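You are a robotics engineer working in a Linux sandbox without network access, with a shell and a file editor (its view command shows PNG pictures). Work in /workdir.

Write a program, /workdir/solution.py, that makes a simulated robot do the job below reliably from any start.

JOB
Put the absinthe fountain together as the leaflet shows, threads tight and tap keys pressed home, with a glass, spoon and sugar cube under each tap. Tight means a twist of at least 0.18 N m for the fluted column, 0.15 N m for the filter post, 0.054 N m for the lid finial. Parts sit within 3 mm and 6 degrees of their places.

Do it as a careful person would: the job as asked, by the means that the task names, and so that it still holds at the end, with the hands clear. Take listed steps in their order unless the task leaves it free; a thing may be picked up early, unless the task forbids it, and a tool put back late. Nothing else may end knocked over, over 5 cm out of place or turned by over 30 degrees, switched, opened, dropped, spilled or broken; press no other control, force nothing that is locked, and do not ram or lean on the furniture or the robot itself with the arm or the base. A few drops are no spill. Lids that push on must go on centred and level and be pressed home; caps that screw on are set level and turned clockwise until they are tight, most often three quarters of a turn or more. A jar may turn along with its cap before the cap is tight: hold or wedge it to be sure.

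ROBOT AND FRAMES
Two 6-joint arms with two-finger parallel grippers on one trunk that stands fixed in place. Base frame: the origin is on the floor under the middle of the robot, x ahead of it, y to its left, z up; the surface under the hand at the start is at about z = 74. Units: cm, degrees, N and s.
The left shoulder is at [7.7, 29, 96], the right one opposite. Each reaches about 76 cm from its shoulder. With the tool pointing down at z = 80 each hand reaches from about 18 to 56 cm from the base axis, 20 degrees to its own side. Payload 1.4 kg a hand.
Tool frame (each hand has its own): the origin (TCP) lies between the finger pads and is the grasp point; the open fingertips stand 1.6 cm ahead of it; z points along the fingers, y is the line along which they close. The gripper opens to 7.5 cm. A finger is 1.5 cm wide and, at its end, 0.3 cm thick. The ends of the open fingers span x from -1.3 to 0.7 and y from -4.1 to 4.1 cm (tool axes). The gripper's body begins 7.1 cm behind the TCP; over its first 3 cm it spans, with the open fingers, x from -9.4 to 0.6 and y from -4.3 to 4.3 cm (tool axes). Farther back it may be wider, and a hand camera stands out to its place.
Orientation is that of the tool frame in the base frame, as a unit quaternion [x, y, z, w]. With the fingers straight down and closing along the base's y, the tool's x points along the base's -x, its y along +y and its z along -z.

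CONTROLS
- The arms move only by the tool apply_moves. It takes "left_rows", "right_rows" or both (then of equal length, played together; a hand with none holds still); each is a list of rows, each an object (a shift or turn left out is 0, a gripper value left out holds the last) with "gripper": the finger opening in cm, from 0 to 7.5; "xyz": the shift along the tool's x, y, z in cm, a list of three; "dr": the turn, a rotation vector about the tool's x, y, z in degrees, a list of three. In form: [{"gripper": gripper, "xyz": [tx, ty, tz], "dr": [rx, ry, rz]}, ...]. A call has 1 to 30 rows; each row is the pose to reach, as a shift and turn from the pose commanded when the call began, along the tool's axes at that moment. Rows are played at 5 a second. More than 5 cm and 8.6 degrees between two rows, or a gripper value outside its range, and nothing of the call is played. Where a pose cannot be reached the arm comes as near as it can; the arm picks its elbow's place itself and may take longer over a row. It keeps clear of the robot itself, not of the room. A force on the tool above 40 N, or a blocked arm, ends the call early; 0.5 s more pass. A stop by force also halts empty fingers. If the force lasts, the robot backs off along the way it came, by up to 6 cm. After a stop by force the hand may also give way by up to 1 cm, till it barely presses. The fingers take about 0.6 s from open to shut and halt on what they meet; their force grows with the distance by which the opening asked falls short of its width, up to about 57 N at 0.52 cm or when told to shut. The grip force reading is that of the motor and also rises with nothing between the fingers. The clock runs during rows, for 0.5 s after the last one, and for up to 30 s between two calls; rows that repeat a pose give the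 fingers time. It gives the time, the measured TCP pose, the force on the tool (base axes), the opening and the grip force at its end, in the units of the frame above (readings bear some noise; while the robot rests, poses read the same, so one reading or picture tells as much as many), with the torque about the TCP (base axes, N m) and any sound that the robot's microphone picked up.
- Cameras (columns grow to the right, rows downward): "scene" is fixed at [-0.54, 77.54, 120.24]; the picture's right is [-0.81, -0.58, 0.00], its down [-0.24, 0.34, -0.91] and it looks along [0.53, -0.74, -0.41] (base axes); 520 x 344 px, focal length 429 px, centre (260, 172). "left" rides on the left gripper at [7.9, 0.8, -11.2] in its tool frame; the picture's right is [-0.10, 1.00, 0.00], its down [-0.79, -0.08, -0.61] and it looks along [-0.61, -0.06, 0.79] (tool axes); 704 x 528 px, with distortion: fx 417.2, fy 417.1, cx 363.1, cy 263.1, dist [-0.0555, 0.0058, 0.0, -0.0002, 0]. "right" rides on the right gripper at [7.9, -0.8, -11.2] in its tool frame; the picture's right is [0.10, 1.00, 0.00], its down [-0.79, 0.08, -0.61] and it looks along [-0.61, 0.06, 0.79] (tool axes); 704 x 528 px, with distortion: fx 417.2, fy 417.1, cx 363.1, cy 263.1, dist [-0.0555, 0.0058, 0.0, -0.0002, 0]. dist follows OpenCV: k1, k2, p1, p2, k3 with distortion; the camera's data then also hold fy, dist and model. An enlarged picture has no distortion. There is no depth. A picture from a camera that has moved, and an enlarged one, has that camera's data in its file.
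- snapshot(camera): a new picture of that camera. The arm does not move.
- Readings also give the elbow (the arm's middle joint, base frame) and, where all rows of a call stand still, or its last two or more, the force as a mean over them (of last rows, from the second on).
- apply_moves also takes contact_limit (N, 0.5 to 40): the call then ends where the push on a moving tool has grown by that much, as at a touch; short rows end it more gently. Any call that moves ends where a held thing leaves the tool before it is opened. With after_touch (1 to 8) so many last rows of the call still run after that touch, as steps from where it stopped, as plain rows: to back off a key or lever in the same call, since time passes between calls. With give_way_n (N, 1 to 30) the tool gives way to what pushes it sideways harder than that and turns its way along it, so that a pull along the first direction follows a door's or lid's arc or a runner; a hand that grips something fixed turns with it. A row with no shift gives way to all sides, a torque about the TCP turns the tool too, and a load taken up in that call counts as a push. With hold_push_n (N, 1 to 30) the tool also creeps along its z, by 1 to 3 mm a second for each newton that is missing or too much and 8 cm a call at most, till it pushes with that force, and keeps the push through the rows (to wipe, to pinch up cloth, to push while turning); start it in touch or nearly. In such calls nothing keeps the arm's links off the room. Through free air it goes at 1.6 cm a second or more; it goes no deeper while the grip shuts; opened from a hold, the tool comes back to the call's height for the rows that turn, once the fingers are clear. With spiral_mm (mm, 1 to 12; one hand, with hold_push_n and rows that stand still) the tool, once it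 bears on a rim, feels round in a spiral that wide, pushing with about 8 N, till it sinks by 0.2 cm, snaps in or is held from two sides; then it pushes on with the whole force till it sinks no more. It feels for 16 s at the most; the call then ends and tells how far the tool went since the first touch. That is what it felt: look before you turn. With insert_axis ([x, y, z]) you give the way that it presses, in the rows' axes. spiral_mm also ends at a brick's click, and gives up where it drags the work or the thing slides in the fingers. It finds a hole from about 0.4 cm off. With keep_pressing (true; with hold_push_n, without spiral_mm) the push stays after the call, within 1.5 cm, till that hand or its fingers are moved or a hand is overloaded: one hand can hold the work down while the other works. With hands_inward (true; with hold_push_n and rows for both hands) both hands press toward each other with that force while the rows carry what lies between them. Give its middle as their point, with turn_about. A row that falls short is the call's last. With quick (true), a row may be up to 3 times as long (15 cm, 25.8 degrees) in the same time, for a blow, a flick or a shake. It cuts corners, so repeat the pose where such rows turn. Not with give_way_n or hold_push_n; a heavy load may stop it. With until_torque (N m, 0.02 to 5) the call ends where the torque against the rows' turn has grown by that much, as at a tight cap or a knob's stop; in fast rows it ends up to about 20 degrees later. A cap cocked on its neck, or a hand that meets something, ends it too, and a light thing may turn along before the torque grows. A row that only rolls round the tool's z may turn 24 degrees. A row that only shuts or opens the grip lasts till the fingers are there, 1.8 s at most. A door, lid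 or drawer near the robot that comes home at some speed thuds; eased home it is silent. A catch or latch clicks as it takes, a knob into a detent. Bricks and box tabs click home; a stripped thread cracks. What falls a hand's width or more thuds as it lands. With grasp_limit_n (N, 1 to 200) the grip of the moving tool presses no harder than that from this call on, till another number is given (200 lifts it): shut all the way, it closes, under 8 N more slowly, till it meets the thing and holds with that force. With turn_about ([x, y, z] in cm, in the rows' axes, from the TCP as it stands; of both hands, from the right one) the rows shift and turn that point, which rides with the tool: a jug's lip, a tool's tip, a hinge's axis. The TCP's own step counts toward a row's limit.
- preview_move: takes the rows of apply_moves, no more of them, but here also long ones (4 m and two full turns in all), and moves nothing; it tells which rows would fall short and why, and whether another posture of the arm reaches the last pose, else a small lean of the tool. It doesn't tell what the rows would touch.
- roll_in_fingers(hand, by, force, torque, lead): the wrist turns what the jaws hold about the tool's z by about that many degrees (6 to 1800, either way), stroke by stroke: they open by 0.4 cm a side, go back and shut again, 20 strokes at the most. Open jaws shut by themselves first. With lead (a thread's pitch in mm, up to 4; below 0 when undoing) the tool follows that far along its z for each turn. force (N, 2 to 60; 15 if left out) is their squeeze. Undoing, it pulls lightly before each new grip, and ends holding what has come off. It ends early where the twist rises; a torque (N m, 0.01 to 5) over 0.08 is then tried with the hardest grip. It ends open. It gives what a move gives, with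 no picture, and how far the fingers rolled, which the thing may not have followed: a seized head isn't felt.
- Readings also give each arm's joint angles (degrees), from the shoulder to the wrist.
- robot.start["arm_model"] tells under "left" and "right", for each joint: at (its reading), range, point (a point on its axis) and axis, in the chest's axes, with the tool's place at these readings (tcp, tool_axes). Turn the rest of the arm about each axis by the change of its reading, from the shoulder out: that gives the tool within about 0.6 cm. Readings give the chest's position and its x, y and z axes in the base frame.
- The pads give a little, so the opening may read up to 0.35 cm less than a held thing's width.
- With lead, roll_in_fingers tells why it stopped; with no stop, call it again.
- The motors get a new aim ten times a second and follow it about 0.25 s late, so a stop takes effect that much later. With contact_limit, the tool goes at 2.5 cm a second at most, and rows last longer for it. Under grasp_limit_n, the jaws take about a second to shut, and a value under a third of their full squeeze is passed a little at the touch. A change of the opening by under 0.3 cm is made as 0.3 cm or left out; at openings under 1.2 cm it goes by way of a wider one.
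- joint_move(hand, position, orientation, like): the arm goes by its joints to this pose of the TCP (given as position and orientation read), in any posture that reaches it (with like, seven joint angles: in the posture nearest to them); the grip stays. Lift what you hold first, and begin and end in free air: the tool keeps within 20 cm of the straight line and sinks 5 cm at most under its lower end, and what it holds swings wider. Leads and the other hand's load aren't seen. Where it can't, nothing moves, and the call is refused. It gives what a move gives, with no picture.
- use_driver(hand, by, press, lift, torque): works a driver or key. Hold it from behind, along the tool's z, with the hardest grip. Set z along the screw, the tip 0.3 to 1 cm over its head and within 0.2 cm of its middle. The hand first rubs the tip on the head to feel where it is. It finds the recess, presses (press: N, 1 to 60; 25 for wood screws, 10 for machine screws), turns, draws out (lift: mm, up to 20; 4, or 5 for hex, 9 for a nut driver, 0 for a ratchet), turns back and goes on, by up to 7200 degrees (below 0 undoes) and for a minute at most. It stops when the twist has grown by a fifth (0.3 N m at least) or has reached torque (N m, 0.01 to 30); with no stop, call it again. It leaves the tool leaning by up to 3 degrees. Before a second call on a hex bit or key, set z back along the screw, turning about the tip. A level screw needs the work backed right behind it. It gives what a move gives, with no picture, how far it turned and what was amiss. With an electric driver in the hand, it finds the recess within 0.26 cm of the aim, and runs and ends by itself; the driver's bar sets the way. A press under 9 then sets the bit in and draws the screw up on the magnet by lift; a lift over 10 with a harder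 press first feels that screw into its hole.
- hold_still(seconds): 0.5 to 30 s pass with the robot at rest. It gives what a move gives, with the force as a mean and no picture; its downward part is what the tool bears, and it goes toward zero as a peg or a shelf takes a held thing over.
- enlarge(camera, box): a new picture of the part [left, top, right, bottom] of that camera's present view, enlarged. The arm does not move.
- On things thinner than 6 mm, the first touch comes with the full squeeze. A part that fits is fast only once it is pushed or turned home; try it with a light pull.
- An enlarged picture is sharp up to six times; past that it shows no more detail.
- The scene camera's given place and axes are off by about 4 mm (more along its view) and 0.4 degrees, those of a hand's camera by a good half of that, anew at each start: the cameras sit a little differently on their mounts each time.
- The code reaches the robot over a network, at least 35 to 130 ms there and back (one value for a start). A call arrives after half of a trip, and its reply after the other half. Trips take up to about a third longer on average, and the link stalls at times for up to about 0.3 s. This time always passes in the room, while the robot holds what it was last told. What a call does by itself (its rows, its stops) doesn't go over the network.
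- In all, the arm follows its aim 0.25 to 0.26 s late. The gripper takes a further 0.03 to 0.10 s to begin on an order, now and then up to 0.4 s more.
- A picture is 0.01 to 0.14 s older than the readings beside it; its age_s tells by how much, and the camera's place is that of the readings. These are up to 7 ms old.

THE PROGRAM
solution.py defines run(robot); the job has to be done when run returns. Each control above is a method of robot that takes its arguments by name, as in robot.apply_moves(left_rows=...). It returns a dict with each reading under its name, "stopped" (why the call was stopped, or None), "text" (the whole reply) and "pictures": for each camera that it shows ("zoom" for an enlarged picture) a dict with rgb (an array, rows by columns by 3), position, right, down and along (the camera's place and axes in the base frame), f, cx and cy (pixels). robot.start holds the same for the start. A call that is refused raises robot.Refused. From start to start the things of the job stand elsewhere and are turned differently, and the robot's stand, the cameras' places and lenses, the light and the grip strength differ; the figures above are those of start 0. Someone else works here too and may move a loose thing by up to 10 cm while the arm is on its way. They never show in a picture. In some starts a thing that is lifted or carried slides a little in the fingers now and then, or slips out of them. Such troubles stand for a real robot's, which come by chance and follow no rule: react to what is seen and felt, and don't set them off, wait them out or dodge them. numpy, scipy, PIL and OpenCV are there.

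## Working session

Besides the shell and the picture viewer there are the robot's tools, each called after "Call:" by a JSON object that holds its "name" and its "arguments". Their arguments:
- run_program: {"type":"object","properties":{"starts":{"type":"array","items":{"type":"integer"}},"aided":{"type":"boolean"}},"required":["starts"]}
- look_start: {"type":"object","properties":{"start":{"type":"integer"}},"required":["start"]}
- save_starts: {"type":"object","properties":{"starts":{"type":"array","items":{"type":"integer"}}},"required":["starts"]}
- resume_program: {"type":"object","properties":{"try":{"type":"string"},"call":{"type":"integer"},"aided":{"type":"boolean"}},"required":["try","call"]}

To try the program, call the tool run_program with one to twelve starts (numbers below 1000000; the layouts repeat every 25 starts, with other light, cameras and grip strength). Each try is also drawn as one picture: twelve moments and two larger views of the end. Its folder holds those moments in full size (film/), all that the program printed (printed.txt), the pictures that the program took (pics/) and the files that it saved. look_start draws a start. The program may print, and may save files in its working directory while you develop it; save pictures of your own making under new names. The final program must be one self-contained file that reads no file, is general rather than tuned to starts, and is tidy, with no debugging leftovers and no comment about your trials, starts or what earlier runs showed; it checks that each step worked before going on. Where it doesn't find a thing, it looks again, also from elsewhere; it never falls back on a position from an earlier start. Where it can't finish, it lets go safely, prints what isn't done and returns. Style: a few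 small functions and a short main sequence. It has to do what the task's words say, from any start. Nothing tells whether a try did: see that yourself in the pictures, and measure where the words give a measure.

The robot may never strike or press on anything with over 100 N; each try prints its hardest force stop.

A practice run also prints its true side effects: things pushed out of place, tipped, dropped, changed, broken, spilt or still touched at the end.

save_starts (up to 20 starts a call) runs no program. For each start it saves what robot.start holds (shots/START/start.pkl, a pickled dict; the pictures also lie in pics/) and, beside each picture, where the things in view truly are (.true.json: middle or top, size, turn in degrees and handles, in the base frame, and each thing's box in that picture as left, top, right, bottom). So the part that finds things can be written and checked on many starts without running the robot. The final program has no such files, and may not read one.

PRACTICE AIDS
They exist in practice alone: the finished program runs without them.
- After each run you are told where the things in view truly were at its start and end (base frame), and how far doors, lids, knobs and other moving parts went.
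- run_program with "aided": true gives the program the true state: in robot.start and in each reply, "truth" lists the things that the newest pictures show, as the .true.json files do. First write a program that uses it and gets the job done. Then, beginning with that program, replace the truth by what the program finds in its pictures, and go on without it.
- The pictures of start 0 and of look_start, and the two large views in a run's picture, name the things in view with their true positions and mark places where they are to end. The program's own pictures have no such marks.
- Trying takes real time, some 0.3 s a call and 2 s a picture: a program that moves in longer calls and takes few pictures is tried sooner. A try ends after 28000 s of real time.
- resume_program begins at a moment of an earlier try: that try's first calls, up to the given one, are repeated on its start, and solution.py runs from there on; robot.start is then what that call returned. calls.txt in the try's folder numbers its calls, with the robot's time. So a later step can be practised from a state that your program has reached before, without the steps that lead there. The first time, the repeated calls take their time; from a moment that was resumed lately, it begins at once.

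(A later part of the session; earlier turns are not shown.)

```bash
cd /workdir; cat src/f_motion.py
```

```text
# ---------------------------------------------------------------- moving the arms

STIFFNESS = np.radians([80, 78, 80, 11, 10, 10])  # N m per degree
DEAD_BAND = np.array([0.12, 0.4, 0.22, 0.17, 0.18, 0.19])
SLAB, TRUNK = box((-20, 16), (-45, 45), (78.5, 85.6), 50), box((-20, 5), (-14, 14), (70, 104), 50)
UNSEEN = thinned(box((17, 90), (-60, 60), (TABLE, TABLE + 20), 50).surface(2.5), 2)
MOUNT = Shape(bulk=[rod((0, 0, -10), (0, 0, 4), 4.6)], step=1.5)
WIDE = 7.5


def camera_pose(data):
    T = pose(data["position"])
    T[:3, :3] = Rotation.from_matrix(np.c_[data["right"], data["down"], data["along"]]).as_matrix()
    return T


class Arm:
    """One arm. Its methods take true poses and joint angles, and make up for the arm's errors."""

    def __init__(self, world, name, side):
        self.world, self.name, self.side = world, name, side
        start, belief = world.robot.start, world.belief
        self.origin = pose((6, 30 * side, 96))
        self.shoulder = Body(belief, "shoulder", self.origin, [0.5, 0.8, 0.5, 1.2, 0.8, 0.6])
        self.tool = Joints(belief, side, self.shoulder)
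        self.held, self.hold, self.bias, self.squeeze = None, None, np.zeros(6), 200
        self.sense(start)
        self.command = self.trimmed = self.tool.read
        mount = inv(self.origin @ forward(side, self.command)) @ camera_pose(start["pictures"][name])
        self.camera = Body(belief, name, mount, [0.25, 0.25, 0.25, 0.12, 0.12, 0.12], self.tool)

    @property
    def other(self):
        return next(arm for arm in self.world.arms if arm is not self)

    def sense(self, reply):
        q = np.delete(reply[self.name + "_joint angles"], 2)
        miss = reply[self.name + "_position"] - (self.origin @ forward(self.side, q))[:3, 3]
        q = q + np.degrees(np.linalg.pinv(levers(self.side, q).T) @ miss)
        self.opening = reply[self.name + "_grip_width"]
        self.tool.sense(q, -self.torques(q, 0))
        self.state = q, self.opening

    def torques(self, q, push):
        """The joint torques that bear the held thing and push down with that force."""
        if self.held is None:
            return levers(self.side, q) @ UP * -push / 100
        centre = apply(self.held.local, self.held.shape.middle)
        return levers(self.side, q, centre) @ UP * (WEIGHTS.get(self.held.kind, 0) - push) / 100

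    def postures(self, poses):
        return inverse(self.side, inv(self.shoulder.pose) @ poses)

    def solve(self, T):
        """The joint angles for a tool pose, or None if it is out of reach."""
        q = self.postures(T)
        return q if self.slack(q) > 0 else None

    def slack(self, q):
        """How many degrees are left to the nearest joint limit or singular posture."""
        q = q - self.tool.offsets
        return np.nan_to_num(np.minimum(q - LIMITS[:, 0], LIMITS[:, 1] - q).min(-1), nan=-99)

    def pose_at(self, q):
        return self.shoulder.pose @ forward(self.side, q)

    def bodywork(self, q=None):
        """The arm's shapes, and where they are now or in another posture."""
        frames = self.shoulder.pose @ (self.tool.frames if q is None else links(self.side, q))
        T = frames[-1] @ HOME_TOOL
        return ([(FINGERS[s], T @ pose((0, s * self.opening / 2, 0))) for s in (1, -1)] + [(PALM, T), (STALK, T)]
                + [(shape, frames[k]) for k, shape in LINKS.items()])

    def play(self, commands, opening=None, **options):
        """Sends joint commands as rows, with more rows between those that lie far apart."""
        rows, last = [], self.command
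        for q in commands:
            step = untwist(inv(forward(self.side, last)) @ forward(self.side, q))
            rows += list(np.linspace(last, q, int(max(norm(step[:3]) / 7.5, norm(step[3:]) / 4.4)) + 2)[1:])
            last = q
        grip = {} if opening is None else {"gripper": float(np.clip(opening, 0, WIDE))}
        for chunk in np.array_split(rows, (len(rows) + 29) // 30):
            steps = [untwist(inv(forward(self.side, self.command)) @ forward(self.side, q)) for q in chunk]
            reply = self.world.robot.apply_moves(
                **{self.name + "_rows": [{"xyz": list(s[3:]), "dr": list(s[:3]), **grip} for s in steps]}, **options)
            for arm in self.world.arms:
                arm.sense(reply)
            why, short = reply["stopped"], "out of reach" in reply["text"]
            self.command = chunk[-1]
            if why or short:
                self.relax()
            if short and abs(self.command - chunk[-1]).max() > 8:
                why = "the arm fell short"
            if why and "left the tool" in why:
                raise Lost(self.held, "a thing slipped from the fingers")
            if why:
                raise (Resisted if "torque grew" in why else Failed)(why)
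        return reply

    def relax(self):
        """Commands the pose that the arm has got to; after a stop, the robot's own aim lies a little off it."""
        self.command, robot = self.tool.read, self.world.robot
        T = self.origin @ forward(self.side, self.command)
        with contextlib.suppress(robot.Refused):
            self.sense(robot.joint_move(hand=self.name, position=list(T[:3, 3]), like=list(np.insert(self.command, 2, 0)),
                                        orientation=list(Rotation.from_matrix(T[:3, :3]).as_quat())))

    def bias_at(self, q):
        """What has been learnt of the command's error holds only near the posture where it was learnt."""
        return self.bias * np.exp(-(norm(q - self.trimmed) / 50) ** 2)

    def follow(self, path, push=0, opening=None, grip_first=False, **options):
        """Goes through true joint angles. The commands lead by the joints' friction and by the load."""
        commands, last, lead = [self.command] * grip_first, self.tool.angles, np.zeros(6)
        for q, force in zip(path, np.broadcast_to(push, len(path))):
            lead, last = np.clip(lead + (q - last) * 2.5, -DEAD_BAND, DEAD_BAND), q
            commands.append(self.tool.reading_for(q) + lead + self.bias_at(q) + self.torques(q, force) / STIFFNESS)
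        return self.play(commands, opening, **options)

    def line(self, start, goal, step=1.0):
        """Joint angles along the straight way between two poses, or None."""
        turn, shift = turn_of(inv(start) @ goal), goal[:3, 3] - start[:3, 3]
        n = int(max(norm(shift), norm(turn) / 4) / step) + 1
        path = [self.solve(moved(start @ pose(turn=turn * t), start[:3, 3] + shift * t)) for t in np.arange(1, n + 1) / n]
        return None if any(q is None for q in path) else path

    def slide(self, goal, step=1.0, push=0, **options):
        """Goes straight to a pose nearby."""
        path = self.line(self.tool.pose, goal, step)
        if path is None:
            raise Failed("a place is out of reach")
        return self.follow(path + path[-1:], push, **options)

    def glide(self, goal, step=1.0):
        """Goes straight to a pose in free air."""
        self.slide(goal, step)
        self.trim(self.solve(goal))

    def trim(self, wanted):
        """Learns from what a move in free air has left over."""
        if norm((self.pose_at(wanted) - self.tool.pose)[:3, 3]) > 2.5:
            self.relax()
            raise Failed("something holds the hand back")
        error = wanted - self.tool.angles
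        self.bias, self.trimmed = np.clip(self.bias_at(wanted) + error - 0.7 * np.clip(error, -0.3, 0.3), -4, 4), wanted

    def settle(self, goal, point=(0, 0, 0), near=0.07, tries=5):
        """Corrects the pose in free air till a point of the tool is where it should be."""
        for _ in range(tries):
            miss = apply(goal, point) - apply(self.tool.pose, point)
            if norm(miss * (1, 1, 0.5)) < near and norm(turn_of(inv(goal) @ self.tool.pose)) < 0.7:
                return
            self.glide(goal)

    def grip(self, opening, squeeze=None, rows=2):
        self.squeeze = squeeze or self.squeeze
        return self.play([self.command] * rows, opening, grasp_limit_n=self.squeeze)

    def soar(self):
        """Takes the hand as high as it gets on a straight way."""
        ways = [path for _, path, _ in Space(self).exits(self.tool.pose, self.tool.angles, 4, self.opening)]
        self.follow(max(ways, key=lambda path: self.pose_at(path[-1])[2, 3]))

    def travel(self, goal, opening=None, speed=4.0):
        """Goes to a pose by a way that keeps clear of everything."""
        space = Space(self, opening)
        out, rest = space.route(goal, speed)
        if out and len(space.openings) > 1:
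            self.follow(out)
            out = []
        self.follow(out + rest + rest[-1:], opening=opening)
        self.trim(rest[-1])

    def approach(self, goal, opening=None):
        """Travels to a pose. If need be, the other arm makes way for a while."""
        try:
            self.travel(goal, opening)
        except Blocked:
            post = self.other.tool.pose
            self.world.park(self.other)
            self.travel(goal, opening)
            with contextlib.suppress(Blocked):
                self.other.travel(post)


class Space:
    """What one arm has to keep clear of: the things, and the other arm in some postures (None: as it stands)."""

    def __init__(self, arm, opening=None, touching=(), postures=(None,), ignoring=()):
        self.arm = arm
        things = [t for t in arm.world.things if t is not arm.held and t not in ignoring]
        other = [apply(T, shape.cloud) for q in postures for shape, T in arm.other.bodywork(q)]
        other += [apply(a.shoulder.pose, MOUNT.cloud) for a in arm.world.arms] + [UNSEEN] * arm.world.wary
        self.trees = [cKDTree(np.concatenate([apply(t.pose, t.shape.cloud) for t in things if t not in spared] + other),
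                              balanced_tree=False, compact_nodes=False) for spared in (touching, ())]
        self.openings = [arm.opening] + ([] if opening is None or abs(opening - arm.opening) < 0.3 else [opening])
        self.load = np.zeros((0, 4))
        if arm.held:
            self.load = np.pad(apply(arm.held.local, thinned(arm.held.shape.cloud, 0.6)), ((0, 0), (0, 1)))

    def room(self, q, openings=None):
        """The least distance to anything, up to 5 cm. The fingers and their load may meet what they are to touch."""
        arm = self.arm
        frames = arm.shoulder.pose @ links(arm.side, q)
        T, widths = frames[-1] @ HOME_TOOL, openings or self.openings
        if arm.held and arm.held.kind == "glass" and lean(T @ arm.held.local) > 25:
            return -1
        fingers = np.concatenate([(FINGER_BALLS + (0, w / 2, 0, 0)) * (1, s, 1, 1) for w in widths for s in (1, -1)])
        room = min(5.0, 0.3 + 5 * (apply(T, fingers[:, :3])[:, 2].min() - TABLE))
        if T[0, 3] < 38 and T[2, 3] < 100:  # the robot guards its own stand by the readings
            hand, read = np.r_[fingers, PALM_BALLS], arm.origin @ forward(arm.side, q - arm.tool.offsets)
            room = min(room, SLAB.gap(apply(read, hand[:, :3])).min() - 0.7)
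        groups = [(T, fingers), (T, self.load)], [(T, PALM_BALLS)] + [(frames[k], b) for k, b in LINK_BALLS.items()]
        for tree, group, table in zip(self.trees, groups, (TABLE - 1.2, TABLE)):
            points = np.concatenate([apply(T, b[:, :3]) for T, b in group])
            gaps = np.min([tree.query(points, eps=0.15, distance_upper_bound=max(room, 0) + 1)[0], SLAB.gap(points) + 0.5,
                           TRUNK.gap(points), points[:, 2] - table], 0)
            room = min(room, (gaps - np.concatenate([b[:, 3] for _, b in group])).min())
        return room

    def walk(self, way, length, need, speed, openings=None):
        """Steps along a way (a function from 0..1 to joint angles), slowly where it is narrow; None if blocked."""
        path, t, step = [], 0.0, 0.5
        while t < 1:
            t = min(1.0, t + step / max(length, 0.01))
            q = way(t)
            room = -1 if q is None else self.room(q, openings)
            if room < need:
                return None
            path.append(q)
            step = np.clip(0.8 * room, 0.6, min(speed, step + 0.25 * speed, 0.7 + 0.5 * length * (1 - t)))
        return path

    def exits(self, T, q, speed, opening):
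        """Straight ways out from a pose, each as (cost, path, room at its end)."""
        room = self.room(q, [opening])
        out = [(0, [q], self.room(q))]
        back, level = -T[:3, 2], unit(-T[:3, 2] * (1, 1, 0) + 0.2 * T[:3, 0] * (1, 1, 0))
        shifts = [(UP * h, 0) for h in (3, 7, 12, 19)] + [(d * v, 0) for d in (5, 10) for v in (back, level)]
        for shift, tilt in shifts + [(UP * 10, 14), (UP * 10, 26), (UP * 7 + level * 7, 0)] if out[0][2] < 5 else []:
            turn = np.cross(UP, level) * tilt
            path = self.walk(lambda t: self.arm.solve(moved(pose(turn=t * turn) @ T, T[:3, 3] + t * shift)), norm(shift),
                             min(room - 0.25, 1) if room > 0.55 else room - 0.15, speed, [opening])
            if path:
                out.append((norm(shift) + tilt / 4, [q] + path, self.room(path[-1])))
        if max(end for _, _, end in out) < 0.7:
            path = self.walk(lambda t: q + 0.3 * t * (HOME_ANGLES - q), 12, room - 0.15, speed, [opening])
            out += [(12, [q] + path, self.room(path[-1]))] if path else []
        return out

    def sweep(self, stops, need, speed):
        """The way through some postures with all joints turning evenly, or None."""
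        path = []
        for a, b in zip(stops, stops[1:]):
            if min(self.room(a + (b - a) * t) for t in (0.5, 0.25, 0.75)) < need:
                return None
        for a, b in zip(stops, stops[1:]):
            poses = [forward(self.arm.side, q) for q in np.linspace(a, b, 5)]
            steps = [untwist(inv(x) @ y) for x, y in zip(poses, poses[1:])]
            length = 4 * max(max(norm(s[3:]), norm(s[:3]) / 1.9) for s in steps)
            part = self.walk(lambda t: a + (b - a) * t, length, need, speed)
            if part is None:
                return None
            path += part
        return path

    def detour(self, starts, ends, need, speed):
        """Lets ways branch out from two sets of postures till they meet. Gives the stops from a start to an end."""
        trees = [[q] for q in starts], [[q] for q in ends]
        for n in range(500):
            mine, theirs = trees[n % 2], trees[1 - n % 2]
            way, size = mine[int(len(mine) * RNG.random() ** 0.6)], RNG.choice((0.35, 1))
            T, swing = self.arm.pose_at(way[-1]), pose(turn=size * RNG.normal(0, (7, 7, 18)))
            q = self.arm.solve(moved(swing @ T, T[:3, 3] + size * RNG.normal((-3, 0, 2), 6)) if n % 4 < 2 else
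                               self.arm.pose_at(way[-1] + size * RNG.normal(0.15 * (HOME_ANGLES - way[-1]), 10)))
            if q is not None and self.room(q) > need and self.sweep([way[-1], q], need, speed):
                mine.append(way + [q])
                for other in sorted(theirs, key=lambda other: norm(other[-1] - q))[:2]:
                    if self.sweep([q, other[-1]], need, speed):
                        stops = (way + [q] + other[::-1])[::-1 if n % 2 else 1]
                        for k in range(len(stops) - 2, 0, -1):
                            if self.sweep([stops[k - 1], stops[k + 1]], need, speed):
                                del stops[k]
                        return stops

    def route(self, goal, speed):
        """The way out from where the arm is, and the rest of the way to a pose."""
        arm, end = self.arm, self.arm.solve(goal)
        if end is None or self.room(end, self.openings[-1:]) < 0.1:
            raise Blocked("a place is out of reach")
        exits = (self.exits(arm.tool.pose, arm.tool.angles, speed, self.openings[0]),
                 self.exits(goal, end, speed, self.openings[-1]))
        for need in (2.0, 1.2, 0.7):
            outs, homes = ({tuple(path[-1]): (cost, path) for cost, path, room in side if room >= need} for side in exits)
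            pairs = sorted(itertools.product(outs, homes), key=lambda pair: outs[pair[0]][0] + homes[pair[1]][0])
            stops = next((pair for pair in np.array(pairs) if self.sweep(pair, need, speed)), None)
            if pairs and stops is None:
                stops = self.detour(np.array(list(outs)), np.array(list(homes)), need, speed)
            between = stops is not None and self.sweep(stops, need - 0.3, speed)
            if between:
                return outs[tuple(stops[0])][1][1:], between + homes[tuple(stops[-1])][1][-2::-1]
        raise Blocked("found no free way")
```

```bash
cd /workdir; cat src/g_world.py
```

```text
# ---------------------------------------------------------------- the robot's picture of the world

WEIGHTS = {"foot": 1.8, "column": 1.8, "knop": 0.2, "crosspiece": 1.7, "bowl": 2.0, "post": 0.7, "lid": 1.4, "finial": 0.5,
           "key": 0.3, "saucer": 0.65, "glass": 1.4, "spoon": 0.25}
# Tool poses (x, y, z, yaw, pitch, roll) from which the left hand's camera covers its half of the table.
SURVEY = [(44, 4, 100, 0, 70, 25), (28, -4, 100, -60, 80, -25), (20, 4, 100, 30, 90, 0), (36, 14, 106, -10, 58, -15),
          (44, 28, 100, 0, 60, 25), (48, 28, 104, -30, 70, -25), (44, 28, 100, 60, 80, -25), (36, 28, 100, 60, 88, -25),
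          (20, 36, 100, -30, 80, 0), (32, 44, 100, -75, 88, -25)]
PARKED = (24, 42, 103, 20, 78, 0)
SEEN = 0.33  # the least score of a convincing fit


def mirrored(side, x, y, z, yaw, pitch, roll):
    return aimed((x, side * y, z), side * yaw, pitch, side * roll)


def lookouts(arm, point, slopes, distances):
    """Tool poses in reach from which the hand's camera looks at a point."""
    poses = []
    for yaw, slope, far in itertools.product(range(-120, 121, 15), slopes, distances):
        T = aimed((0, 0, 0), yaw, slope + 24)
        poses.append(moved(T, point - far * aimed(point, yaw, slope)[:3, 2] - (T @ arm.camera.local)[:3, 3]))
    return np.array(poses)[arm.slack(arm.postures(np.array(poses))) > 2]


def sight(camera, T, point, solids):
    """How well a camera at T would see the room round a point, past some solids; and in which direction it would look."""
    (column, row), spots = camera.lens.project(apply(inv(T), point)), point + circle(1.2, n=8)[:-1]
    hidden = np.any([shape.hides(apply(inv(X), spots), apply(inv(X), T[:3, 3])) for shape, X in solids], 0)
    ray = point - T[:3, 3]
    return (1 - hidden.mean()) * (30 / norm(ray)) ** 0.4 * (40 < column < 660 and 40 < row < 260), unit(ray)


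class World:
    """The arms, the cameras and the things on the table."""

    def __init__(self, robot):
        self.robot, self.belief, self.things, self.loose, self.wary = robot, Filter(), [], [], False
        self.arms = [Arm(self, "left", 1), Arm(self, "right", -1)]
        self.scene = Body(self.belief, "scene", camera_pose(robot.start["pictures"]["scene"]), [0.4] * 5 + [0.6])
        self.cameras = [self.scene] + [arm.camera for arm in self.arms]
        for camera in self.cameras:
            camera.lens = Picture(robot.start["pictures"][camera.kind], camera)

    def take(self, camera, box=None):
        """A new picture, enlarged if a box is given."""
        reply = self.robot.enlarge(camera=camera.kind, box=box) if box else self.robot.snapshot(camera=camera.kind)
        picture = Picture(next(iter(reply["pictures"].values())), camera)
        picture.postures = [arm.state for arm in self.arms]
        return picture

    def wake(self):
        """Lifts the hands from where they start, and shuts them."""
        for arm in self.arms:
            arm.follow(np.linspace(arm.tool.angles, arm.tool.angles - (0, 11, 0, 0, 0, 0), 4), opening=0)

    def park(self, arm):
        goal = mirrored(arm.side, *PARKED)
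        if norm(untwist(inv(goal) @ arm.tool.pose)) > 4:
            with contextlib.suppress(Blocked):
                arm.travel(goal, None if arm.held else 0)

    def free_arms(self):
        return [arm for arm in self.arms if arm.held is None]

    def stand_back(self):
        for arm in sorted(self.arms, key=lambda a: a.side * a.tool.pose[1, 3]):
            arm.soar()
            self.park(arm)

    @contextlib.contextmanager
    def aloft(self):
        """Keeps the hands above all things, while their places are in doubt."""
        was = self.wary
        if not was:
            self.stand_back()
        self.wary = True
        try:
            yield
        finally:
            self.wary = was

    def survey(self, jitter=0):
        """Pictures of the whole table from both hands."""
        pictures = []
        for arm in self.free_arms():
            self.park(arm.other)
            for view in SURVEY:
                with contextlib.suppress(Failed):
                    arm.travel(mirrored(arm.side, *(view + jitter * RNG.normal(0, (2, 2, 0.5, 6, 2, 6)))))
                    pictures.append(self.take(arm.camera))
        return pictures

    def circle_round(self, subjects, point, count):
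        """Takes the hands to places from which they look at a point on some things from different sides. Yields each one's camera."""
        solids, views, chosen = [(t.shape, t.pose) for t in self.things if t not in subjects], [], []
        for arm in self.free_arms():
            space = Space(arm, postures=())
            for T in lookouts(arm, point, (15, 28, 40, 52, 64), (32, 40, 48, 56)):
                if space.room(arm.solve(T)) > 2:
                    worth, ray = sight(arm.camera, T @ arm.camera.local, point, solids)
                    views.append([worth * (0.1 - ray[2]) ** 2 * RNG.uniform(0.8, 1), ray, arm, T])
        for _ in range(count if views else 0):
            worth, ray, arm, T = max(views, key=lambda view: view[0])
            chosen += [(arm, T)] * bool(worth)
            for view in views:
                view[0] *= min(1, 1.5 * norm(view[1] - ray))
        for arm, T in sorted(chosen, key=lambda view: (view[0].side, view[1][1, 3])):
            with contextlib.suppress(Failed):
                self.park(arm.other)
                arm.travel(T, 0)
                yield arm.camera

    def blockers(self, camera, thing=None):
        """What may hide something from a camera, in its axes."""
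        back = inv(camera.pose)
        solids = [(t.shape, t.pose) for t in self.things if t is not thing]
        for arm in self.arms:
            solids += arm.bodywork()[:3 if arm.camera is camera else None]
        return [(shape, back @ T) for shape, T in solids]

    def measure(self, picture, thing, least=SEEN, shape=None):
        """Fits a thing in a picture and, if that is convincing, corrects the estimates. Gives the fit."""
        T, H = self.belief.relative(thing, picture.camera)
        cov = H @ self.belief.cov @ H.T
        fit = Fit(picture, shape or thing.shape, T, cov, self.blockers(picture.camera, thing))
        if fit.score > least:
            self.belief.update(H, fit.weight, fit.pull)
        return fit

    def shown(self, camera, points):
        """Where some points are in a camera's view; those outside it or hidden by an arm are left out."""
        seen = apply(inv(camera.pose), points)
        keep = camera.lens.inside(camera.lens.project(seen)) & (seen[:, 2] > 3)
        for shape, T in self.blockers(camera)[len(self.things):]:
            keep[keep] = ~shape.hides(apply(inv(T), seen[keep]), inv(T)[:3, 3])
        return camera.lens.project(seen[keep]), seen[keep, 2]

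    def close_up(self, camera, focus, margin=0.8):
        """An enlarged picture of the room round some points, or None if the camera sees too few of them."""
        (pixels, depths), size = self.shown(camera, focus), camera.lens.size
        if len(pixels) > 0.2 * len(focus):
            share = np.clip(((np.ptp(pixels, axis=0) + 2 * margin * camera.lens.f / depths.mean()) / size).max(), 0.14, 1)
            corner = np.clip((pixels.min(0) + pixels.max(0) - share * size) / 2, 0, size * (1 - share))
            return self.take(camera, [int(v) for v in np.r_[corner, corner + share * size]])

    def look(self, cameras, things, focus):
        """Measures things in enlarged pictures. Gives each thing's best score."""
        scores = dict.fromkeys(things, 0.0)
        for picture in filter(None, (self.close_up(camera, focus) for camera in cameras)):
            for thing in things:
                scores[thing] = max(scores[thing], self.measure(picture, thing).score)
        return scores

    def recall(self, postures):
        """Lets the arms' models stand as they stood for an earlier picture."""
        for arm, (read, opening) in zip(self.arms, postures):
            arm.tool.sense(read)
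            arm.opening = opening

    def place(self, picture):
        """Notes where a picture was taken from, and which of it the arms leave free."""
        self.recall(picture.postures)
        picture.pose, picture.free = picture.camera.pose, np.ones(picture.size[::-1], np.uint8)
        for arm in self.arms:
            for shape, T in arm.bodywork()[:3 if arm.camera is picture.camera else None]:
                for solid in shape.solids:
                    corners = apply(inv(picture.pose) @ T, solid.hull.points)
                    if corners[:, 2].min() > 0.5:
                        outline = cv2.convexHull(picture.project(corners).astype(np.int32))
                        cv2.fillConvexPoly(picture.free, outline, 0)
        picture.free = cv2.erode(picture.free, np.ones((13, 13)), borderValue=0)
```

```bash
cd /workdir; cat src/h_find.py
```

```text
# ---------------------------------------------------------------- finding the things

CELL = 0.2
AREA = np.array([[12.0, -62.0], [90.0, 56.0]])


def table_grid(area, cell, z):
    """The middles of the cells that cover an area of the table, at a height over it."""
    x, y = np.meshgrid(*(np.arange(a, b, cell) for a, b in area.T), indexing="ij")
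    return np.stack([x, y, np.full_like(x, TABLE + z)], -1)


def sample(picture, image, points):
    """An image's values where points of the room show in the picture, and whether they show there."""
    seen = apply(inv(picture.pose), points)
    at = picture.project(seen).astype(np.float32)
    shown = (seen[..., 2] > 3) & (cv2.remap(picture.free, at, None, cv2.INTER_NEAREST) > 0)
    return cv2.remap(image, at, None, cv2.INTER_LINEAR), shown


def largest(mask):
    count, labels, stats, _ = cv2.connectedComponentsWithStats(mask.astype(np.uint8))
    return labels == (1 + np.argmax(stats[1:, cv2.CC_STAT_AREA]) if count > 1 else -1)


def marble(picture):
    """The largest green patch."""
    r, g, b = cv2.blur(picture.rgb, (3, 3)).astype(np.float32).transpose(2, 0, 1) + 4
    green = ((g > 1.1 * r) & (g > 1.04 * b) & (g * g > 1.22 * r * b)).astype(np.uint8)
    patch = largest(cv2.morphologyEx(green, cv2.MORPH_OPEN, np.ones((5, 5))))
    out = np.zeros(green.shape, np.float32)
    if patch.sum() > 1500:
        cv2.fillConvexPoly(out, cv2.convexHull(np.argwhere(patch)[:, ::-1]), 1)
    return out


def find_plinth(world, pictures):
    """Finds the plinth by its colour, and lets its outline give a first idea of the arms' errors."""
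    cells, masks = table_grid(AREA, 1, 1.6), [marble(p) for p in pictures]
    green, shown = np.swapaxes([sample(p, m, cells) for p, m in zip(pictures, masks)], 0, 1)
    share = (green * shown).sum(0) / (shown.sum(0) + 2)
    patch = cells[largest(share > 0.45 * share.max())][:, :2]
    if len(patch) < 100:
        raise Failed("found no plinth")
    yaw = heading(np.linalg.eigh(np.cov(patch.T))[1][:, 1])
    plinth = Body(world.belief, "plinth", pose((*patch.mean(0), TABLE), (0, 0, yaw % 180)), [0, 0, 6, 3, 3, 0])
    outline = Shape(box((-15, 15), (-5.5, 5.5), (0, 1.6), 0.5, sharp=False), step=2)
    for picture, mask in sorted(zip(pictures, masks), key=lambda x: -x[1].sum() * x[0].pose[2, 3] ** 2):
        if mask.any():
            world.recall(picture.postures)
            picture.find_slopes(mask, 2)
            world.measure(picture, plinth, shape=outline, least=0.25)
            picture.slopes = None
    return plinth


def edge_field(image):
    """How clear an edge is at each place, as a vector at twice its normal's angle."""
    gx, gy = (cv2.Sobel(image, cv2.CV_32F, *d) for d in ((0, 1), (1, 0)))
    xx, yy, xy = (np.einsum("ijk,ijk->ij", a, b) for a, b in ((gx, gx), (gy, gy), (gx, gy)))
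    return np.dstack([xx - yy, 2 * xy]) / (xx + yy + 0.25)[..., None]


def ramp(value, low, high):
    return np.clip((value - low) / (high - low), 0, 1)


def rest_pose(kind, tilt=0, height=0):
    """A thing tilted by that much, with its middle over the origin and its lowest point at that height."""
    T = pose(turn=(tilt, 0, 0))
    middle = apply(T, SHAPES[kind].middle) * bool(tilt)
    return pose((-middle[0], -middle[1], height - apply(T, SHAPES[kind].cloud)[:, 2].min())) @ T


class TopView:
    """What several pictures agree on, as seen from above at some height over the table."""

    LEVELS = np.array([0.2, 0.8, 1.4, 2.0, 3.0, 4.2, 9.0, 10.5, 12.4])

    def __init__(self, pictures, area):
        self.pictures, self.area, self.layers = pictures, area, {}
        self.cells = table_grid(area, CELL, 0)[..., :2]
        self.images = [cv2.GaussianBlur(np.log(p.rgb + np.float32(25)), (0, 0), 0.8) - p.camera.grey for p in pictures]
        r, g, b = self.gather(0.9, lambda image: image).transpose(2, 0, 1)
        self.colours = {"warm": ramp(g - b, 0.06, 0.22) * ramp(r - g, 0.5, 0.3) * ramp(r - g, -0.05, 0.04),
                        "green": ramp(g - r, 0.1, 0.4), "red": ramp(r - g, 0.3, 0.6),
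                        "white": ramp(np.minimum(r, b) - 0.5 * abs(r - b), 0.05, 0.3),
                        "grey": ramp(abs(g) / 5 + abs(r - g) + abs(g - b), 0.16, 0.1)}

    def gather(self, z, feature):
        """The weighted mean over the pictures of some feature of their views of a level plane."""
        cells = table_grid(self.area, CELL, z)
        total = np.zeros_like(feature(np.zeros(cells.shape, np.float32)))
        weights = np.full(cells.shape[:2], 0.2, np.float32)
        for picture, image in zip(self.pictures, self.images):
            eye = picture.pose[:3, 3]
            part = tuple(slice(*np.clip((eye[k] + np.array([-52, 52]) - self.area[0, k]) / CELL, 0, None).astype(int))
                         for k in (0, 1))
            if min(cells[part].shape[:2]) > 2:
                values, shown = sample(picture, image, cells[part])
                far = np.linalg.norm(cells[part] - eye, axis=-1)
                weight = np.float32(shown * np.minimum(1, 42 / far) ** 2 * ramp((eye[2] - TABLE - z) / far, 0.35, 0.65))
                total[part] += feature(values) * weight[..., None]
                weights[part] += weight
        return total / weights[..., None]

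    def table(self):
        """The cells in the rectangle round the bare table top."""
        bare = largest(cv2.erode(self.colours["grey"], np.ones((5, 5))) > 0.3)
        return np.outer(*(cv2.dilate(np.uint8(bare.any(k)), np.ones((21, 1))) for k in (1, 0))) > 0

    def edges(self, z):
        level = self.LEVELS[np.argmin(abs(self.LEVELS - z))]
        if level not in self.layers:
            self.layers[level] = cv2.split(cv2.GaussianBlur(self.gather(level, edge_field), (0, 0), 0.6))
        return self.layers[level]

    def match(self, shape, rest, colour, yaws):
        """For each cell: how well the shape fits there, and at which yaw."""
        points, runs = shape.edges(apply(inv(rest), 500 * UP))
        points, runs = apply(rest, points), runs @ rest[:3, :3].T
        level = (abs(runs[:, 2]) < 0.5) & (abs(points[:, 2:] - self.LEVELS).min(1) < 0.45)
        some = RNG.permutation(np.flatnonzero(level))[:90]
        inner, outer = footprint(apply(rest, shape.cloud))
        best, turn = np.full(self.cells.shape[:2], -9, np.float32), np.zeros(self.cells.shape[:2])
        for yaw in yaws:
            score = np.zeros_like(best)
            for point, run in zip(apply(spin(yaw), points[some]), runs[some]):
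                angle = np.radians(2 * (heading(run) + yaw + 90))
                for field, share in zip(self.edges(point[2]), (np.cos(angle), np.sin(angle))):
                    add_shifted(score, field, point, share / len(some))
            for group, sign in ((inner, 0.5), (outer, -0.5)) if colour else ():
                for point in apply(spin(yaw), group):
                    add_shifted(score, self.colours[colour], point, sign / len(group))
            turn[score > best] = yaw
            best = np.maximum(best, score)
        return best, turn


def add_shifted(total, field, offset, share):
    """Adds to each cell a share of the field's value at that offset from it."""
    steps = [int(round(d / CELL)) for d in offset[:2]]
    here, there = (tuple(slice(max(0, s * d), max(0, n + min(0, s * d))) for d, n in zip(steps, total.shape)) for s in (-1, 1))
    total[here] += np.float32(share) * field[there]


def footprint(cloud):
    """Some points of the table under a cloud's low part, and some just beside it."""
    cloud = cloud[cloud[:, 2] < 5, :2]
    spots = RNG.uniform(cloud.min(0) - 1.2, cloud.max(0) + 1.2, (1500, 2))
    gaps, spots = cKDTree(cloud).query(spots)[0], np.pad(spots, ((0, 0), (0, 1)))
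    return spots[gaps < 0.2][:30], spots[(gaps > 0.55) & (gaps < 1.2)][:30]


# How each kind of thing looks from above: its colour, its yaws, and the tilts and heights at which it rests.
LOOKS = {
    "plinth": ("green", range(30, 151, 2), [(0, 0)]),
    "leaflet": ("white", range(-24, 25, 3), [(0, 0)]), "rack": ("warm", range(0, 360, 6), [(0, 0)]),
    "rest": (None, [], []), "stand": (None, [], []), "spoon": (None, range(0, 360, 5), [(0, 1.5), (0, 0)]),
    "crosspiece": (None, range(0, 180, 3), [(0, 0)]), "gasket": ("red", [0], [(0, 1.4), (0, 0)]),
    "knop": ("green", range(190, 360, 20), [(0, 0)]), "sugar": ("white", range(0, 90, 15), [(0, 0)]),
    "bowl": (None, range(0, 360, 10), [(0, 0)]), "glass": (None, [0], [(0, 0)]), "saucer": (None, [0], [(0, 0)]),
    "lid": (None, [0], [(0, 0)]), "foot": (None, [0], [(0, 0)]), "post": ("warm", range(0, 360, 10), [(91, 0)]),
    "finial": ("warm", range(0, 360, 20), [(103, 0)]), "key": ("warm", range(0, 360, 15), [(104, 0)]),
    "column": (None, range(0, 360, 6), [(0, 1.8), (0, 0), (90, 0)]),
}
# The tilts at which parts come to rest when they have fallen over.
FALLEN = {"crosspiece": (90, 180, 270), "knop": (90,), "bowl": (97,), "column": (72, 81, 99)}
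# The things, in the order in which they are sought. Those in one group look alike.
GROUPS = [["leaflet"], ["rack"], ["spoon"] * 2, ["rest"], ["gasket"], ["stand"], ["knop"], ["crosspiece"], ["post"], ["bowl"],
          ["saucer"] * 2, ["sugar"] * 2, ["glass"] * 2, ["finial", "key", "key"], ["foot"], ["lid"], ["column"]]
# Things that are also sought by another that they lie on or under.
HINTS = {"rest": ("spoon", [(0, 2.7, -1.5), (0, -2.7, -1.5)]), "stand": ("gasket", [(0, 0, -1.4)]),
         "column": ("rack", [(7.3, 0, 1.8), (-7.3, 0, 1.8)])}
LOOSE = np.array([0.5, 0.5, 8, 0.5, 0.5, 0.05])


def spread_of(kind, T):
    """How uncertain a resting thing's pose is, when it has just been found."""
    return LOOSE + (lean(T) > 30) * np.array([4, 4, 3, 0, 0, 0.6] if kind == "column" else [3, 3, 3, 0, 0, 0.08])


def lineage(thing):
    """A thing and all that it rides on."""
    return [thing] + (lineage(thing.parent) if thing.parent else [])


def points_of(thing):
    return apply(thing.pose, thing.shape.cloud[::len(thing.shape.cloud) // 150 + 1])


def best_views(pictures, shape, T, count):
    """The pictures that show most of a shape from nearest by."""
    points = apply(T, shape.cloud[::len(shape.cloud) // 40 + 1])
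    worth = {p: sample(p, p.free, points[None])[1].mean() ** 2 / norm(p.pose[:3, 3] - points.mean(0)) for p in pictures}
    return [p for p in sorted(pictures, key=worth.get, reverse=True)[:count] if worth[p] > 0.4 * max(worth.values())]


def likeness(pictures, kind, T, others):
    """How well a kind of thing at about T, among other things, fits the pictures."""
    shape = SHAPES[kind]
    A = adjoint(pose(shape.middle) @ moved(inv(T), 0))
    cov, scores = A @ np.diag(np.square(spread_of(kind, T) * 0.7)) @ A.T, []
    for p in best_views(pictures, shape, T, 3):
        blockers = [(t.shape, inv(p.pose) @ t.pose) for t in others]
        scores.append(Fit(p, shape, inv(p.pose) @ T, cov, blockers, rounds=2).score)
    return sum(scores) / (len(scores) + 0.2)


def candidates(view, kind, allowed, count, fallen):
    """The likeliest poses of a kind of thing, each with its score."""
    (colour, yaws, rests), out = LOOKS[kind], []
    for tilt, height in rests + [(tilt, 0) for tilt in FALLEN.get(kind, ()) if fallen]:
        rest = rest_pose(kind, tilt, height)
        scores, turns = view.match(SHAPES[kind], rest, colour, [0] if SHAPES[kind].round and not tilt else yaws)
        scores[~allowed] = -9
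        least = 0.55 * scores.max()
        for rank in range(count + 1):
            cell = np.unravel_index(np.argmax(scores), scores.shape)
            if scores[cell] < least and rank >= count:
                break
            for yaw in range(0, 360, 30) if kind in ("key", "finial") else [0]:
                out.append((scores[cell], pose((*view.cells[cell], TABLE), (0, 0, turns[cell] + yaw)) @ rest))
            scores[np.linalg.norm(view.cells - view.cells[cell], axis=-1) < 2.5] = -9
    return out


def free_cells(view, things):
    """The cells that none of the things stands on."""
    taken = np.zeros(view.cells.shape[:2], np.uint8)
    for thing in things:
        points = apply(thing.pose, thing.shape.cloud)
        outline = cv2.convexHull(((points[:, 1::-1] - view.area[0, ::-1]) / CELL).astype(np.int32))
        cv2.fillConvexPoly(taken, outline, 1)
    return cv2.dilate(taken, np.ones((3, 3))) == 0


def seek(world, view, kinds, allowed, lost=None):
    """The likely places of some things, as (kind, pose, likeness): the best first, and no two at one spot."""
    others = [t for t in world.things if lost not in lineage(t) and t.kind != {"spoon": "rest", "gasket": "stand"}.get(kinds[0])]
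    allowed = allowed & free_cells(view, others)
    options = [(score, kind, T) for kind in set(kinds) for score, T in candidates(view, kind, allowed, len(kinds), lost)]
    clue, offsets = HINTS.get(kinds[0], (None, []))
    options += [(0.2, kinds[0], t.pose @ pose(p)) for t in world.things if t.kind == clue for p in offsets]
    rated = [(likeness(view.pictures, kind, T, others), score, kind, T) for score, kind, T in options]
    spots, wanted = [], list(kinds) * (3 if lost else 1)
    for fit, score, kind, T in sorted(rated, key=lambda x: -x[0] - 0.5 * x[1]):
        middle = apply(T, SHAPES[kind].middle)
        if kind in wanted and all(norm(middle - spot) > 2 for spot in spots):
            wanted.remove(kind)
            spots.append(middle)
            yield kind, T, fit


def refine(world, pictures, things, count=5):
    """Measures things in the pictures that show them best."""
    views = {thing: best_views(pictures, thing.shape, thing.pose, count) for thing in things}
    for picture in pictures:
        world.recall(picture.postures)
        for thing in things:
            if picture in views[thing]:
                world.measure(picture, thing, 0.4)
    world.recall([arm.state for arm in world.arms])


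def table_top(things):
    """The part of the table that the things stand on."""
    spots = np.concatenate([apply(t.pose, t.shape.cloud[::9]) * (1, 1, 0) for t in things])
    return Hull(np.r_[spots, spots + 200 * UP], 50)


def take_stock(world, pictures):
    """Finds all the things in the survey's pictures, and by them the errors of the arms and cameras."""
    for picture in pictures:
        world.place(picture)
    plinth = world.plinth = find_plinth(world, pictures)
    world.things.append(plinth)
    refine(world, pictures, [plinth], len(pictures))
    cells = table_grid(plinth.position[:2] + [[-20], [20]], 1, 0)
    for picture in pictures:
        world.place(picture)
    for arm in world.arms:
        samples = [sample(p, p.rgb, cells) for p in pictures if p.camera is arm.camera]
        arm.camera.grey = np.log(np.median(np.concatenate([rgb[shown] for rgb, shown in samples]), 0) + 25).astype(np.float32)
    view = TopView(pictures, AREA)
    table = view.table()
    for kinds in GROUPS:
        allowed = table & (view.cells[..., 0] > plinth.position[0]) if kinds == ["leaflet"] else table
        for kind, T, fit in list(seek(world, view, kinds, allowed)):
            thing = Body(world.belief, kind, T, np.zeros(6))
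            thing.put(None, T, spread_of(kind, T))
            thing.doubtful = fit < 0.36
            world.things.append(thing)
    refine(world, pictures, world.things[1:])
    world.top = table_top(world.things)
    world.look([world.scene], [plinth], points_of(plinth))


def is_there(world, thing):
    """Whether a thing is seen to be where it is believed to be, in enlarged pictures from two new sides."""
    cameras = world.circle_round([thing], thing.centre, 2)
    scores = [world.look([camera], [thing], points_of(thing))[thing] for camera in cameras]
    return max(scores, default=0) > SEEN + 0.07 * (not thing.shape.clear)


def has_stayed(world, thing):
    """Whether a large thing is seen not to have shifted any way, from where the cameras are."""
    pictures = filter(None, (world.close_up(camera, points_of(thing)) for camera in world.cameras))
    fits = [world.measure(picture, thing, 0.45) for picture in pictures]
    return np.mean([fit.least for fit in fits if fit.score] or [0]) > SEEN


def search(world, thing, near):
    """Seeks a thing round the place where it was last known, or else all over the table. Gives whether it is found."""
    spot, reach = ground(thing.shape, thing.pose)[:3, 3], 11 + thing.shape.radius
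    room = np.concatenate([spot + circle(r, z, n=12) for r in (5, 0.8 * reach) for z in (0, thing.shape.middle[2] * 2)])
    pictures = (list(filter(None, (world.close_up(camera, room) for camera in world.circle_round([thing], spot, 5))))
                if near else world.survey(1))
    for picture in pictures:
        world.place(picture)
    view = TopView(pictures, spot[:2] + np.array([[-1], [1]]) * (reach + 2) if near else AREA)
    others = cKDTree([t.centre for t in world.things if t.kind in HOLDS and thing not in lineage(t)])
    for _, T, _ in seek(world, view, [thing.kind], near or view.table(), thing) if pictures else ():
        thing.put(None, T, spread_of(thing.kind, T))
        refine(world, pictures, [thing])
        if is_there(world, thing) and others.query(thing.centre)[0] > 1.2:
            return True
    return False


def find_again(world, thing):
    """Finds a thing that is not where it was believed to be."""
    with world.aloft():
        if not (thing.parent and is_there(world, thing) or any(search(world, thing, near) for near in (True, False, False))):
            raise Failed(f"can't find the {thing.kind}")
```

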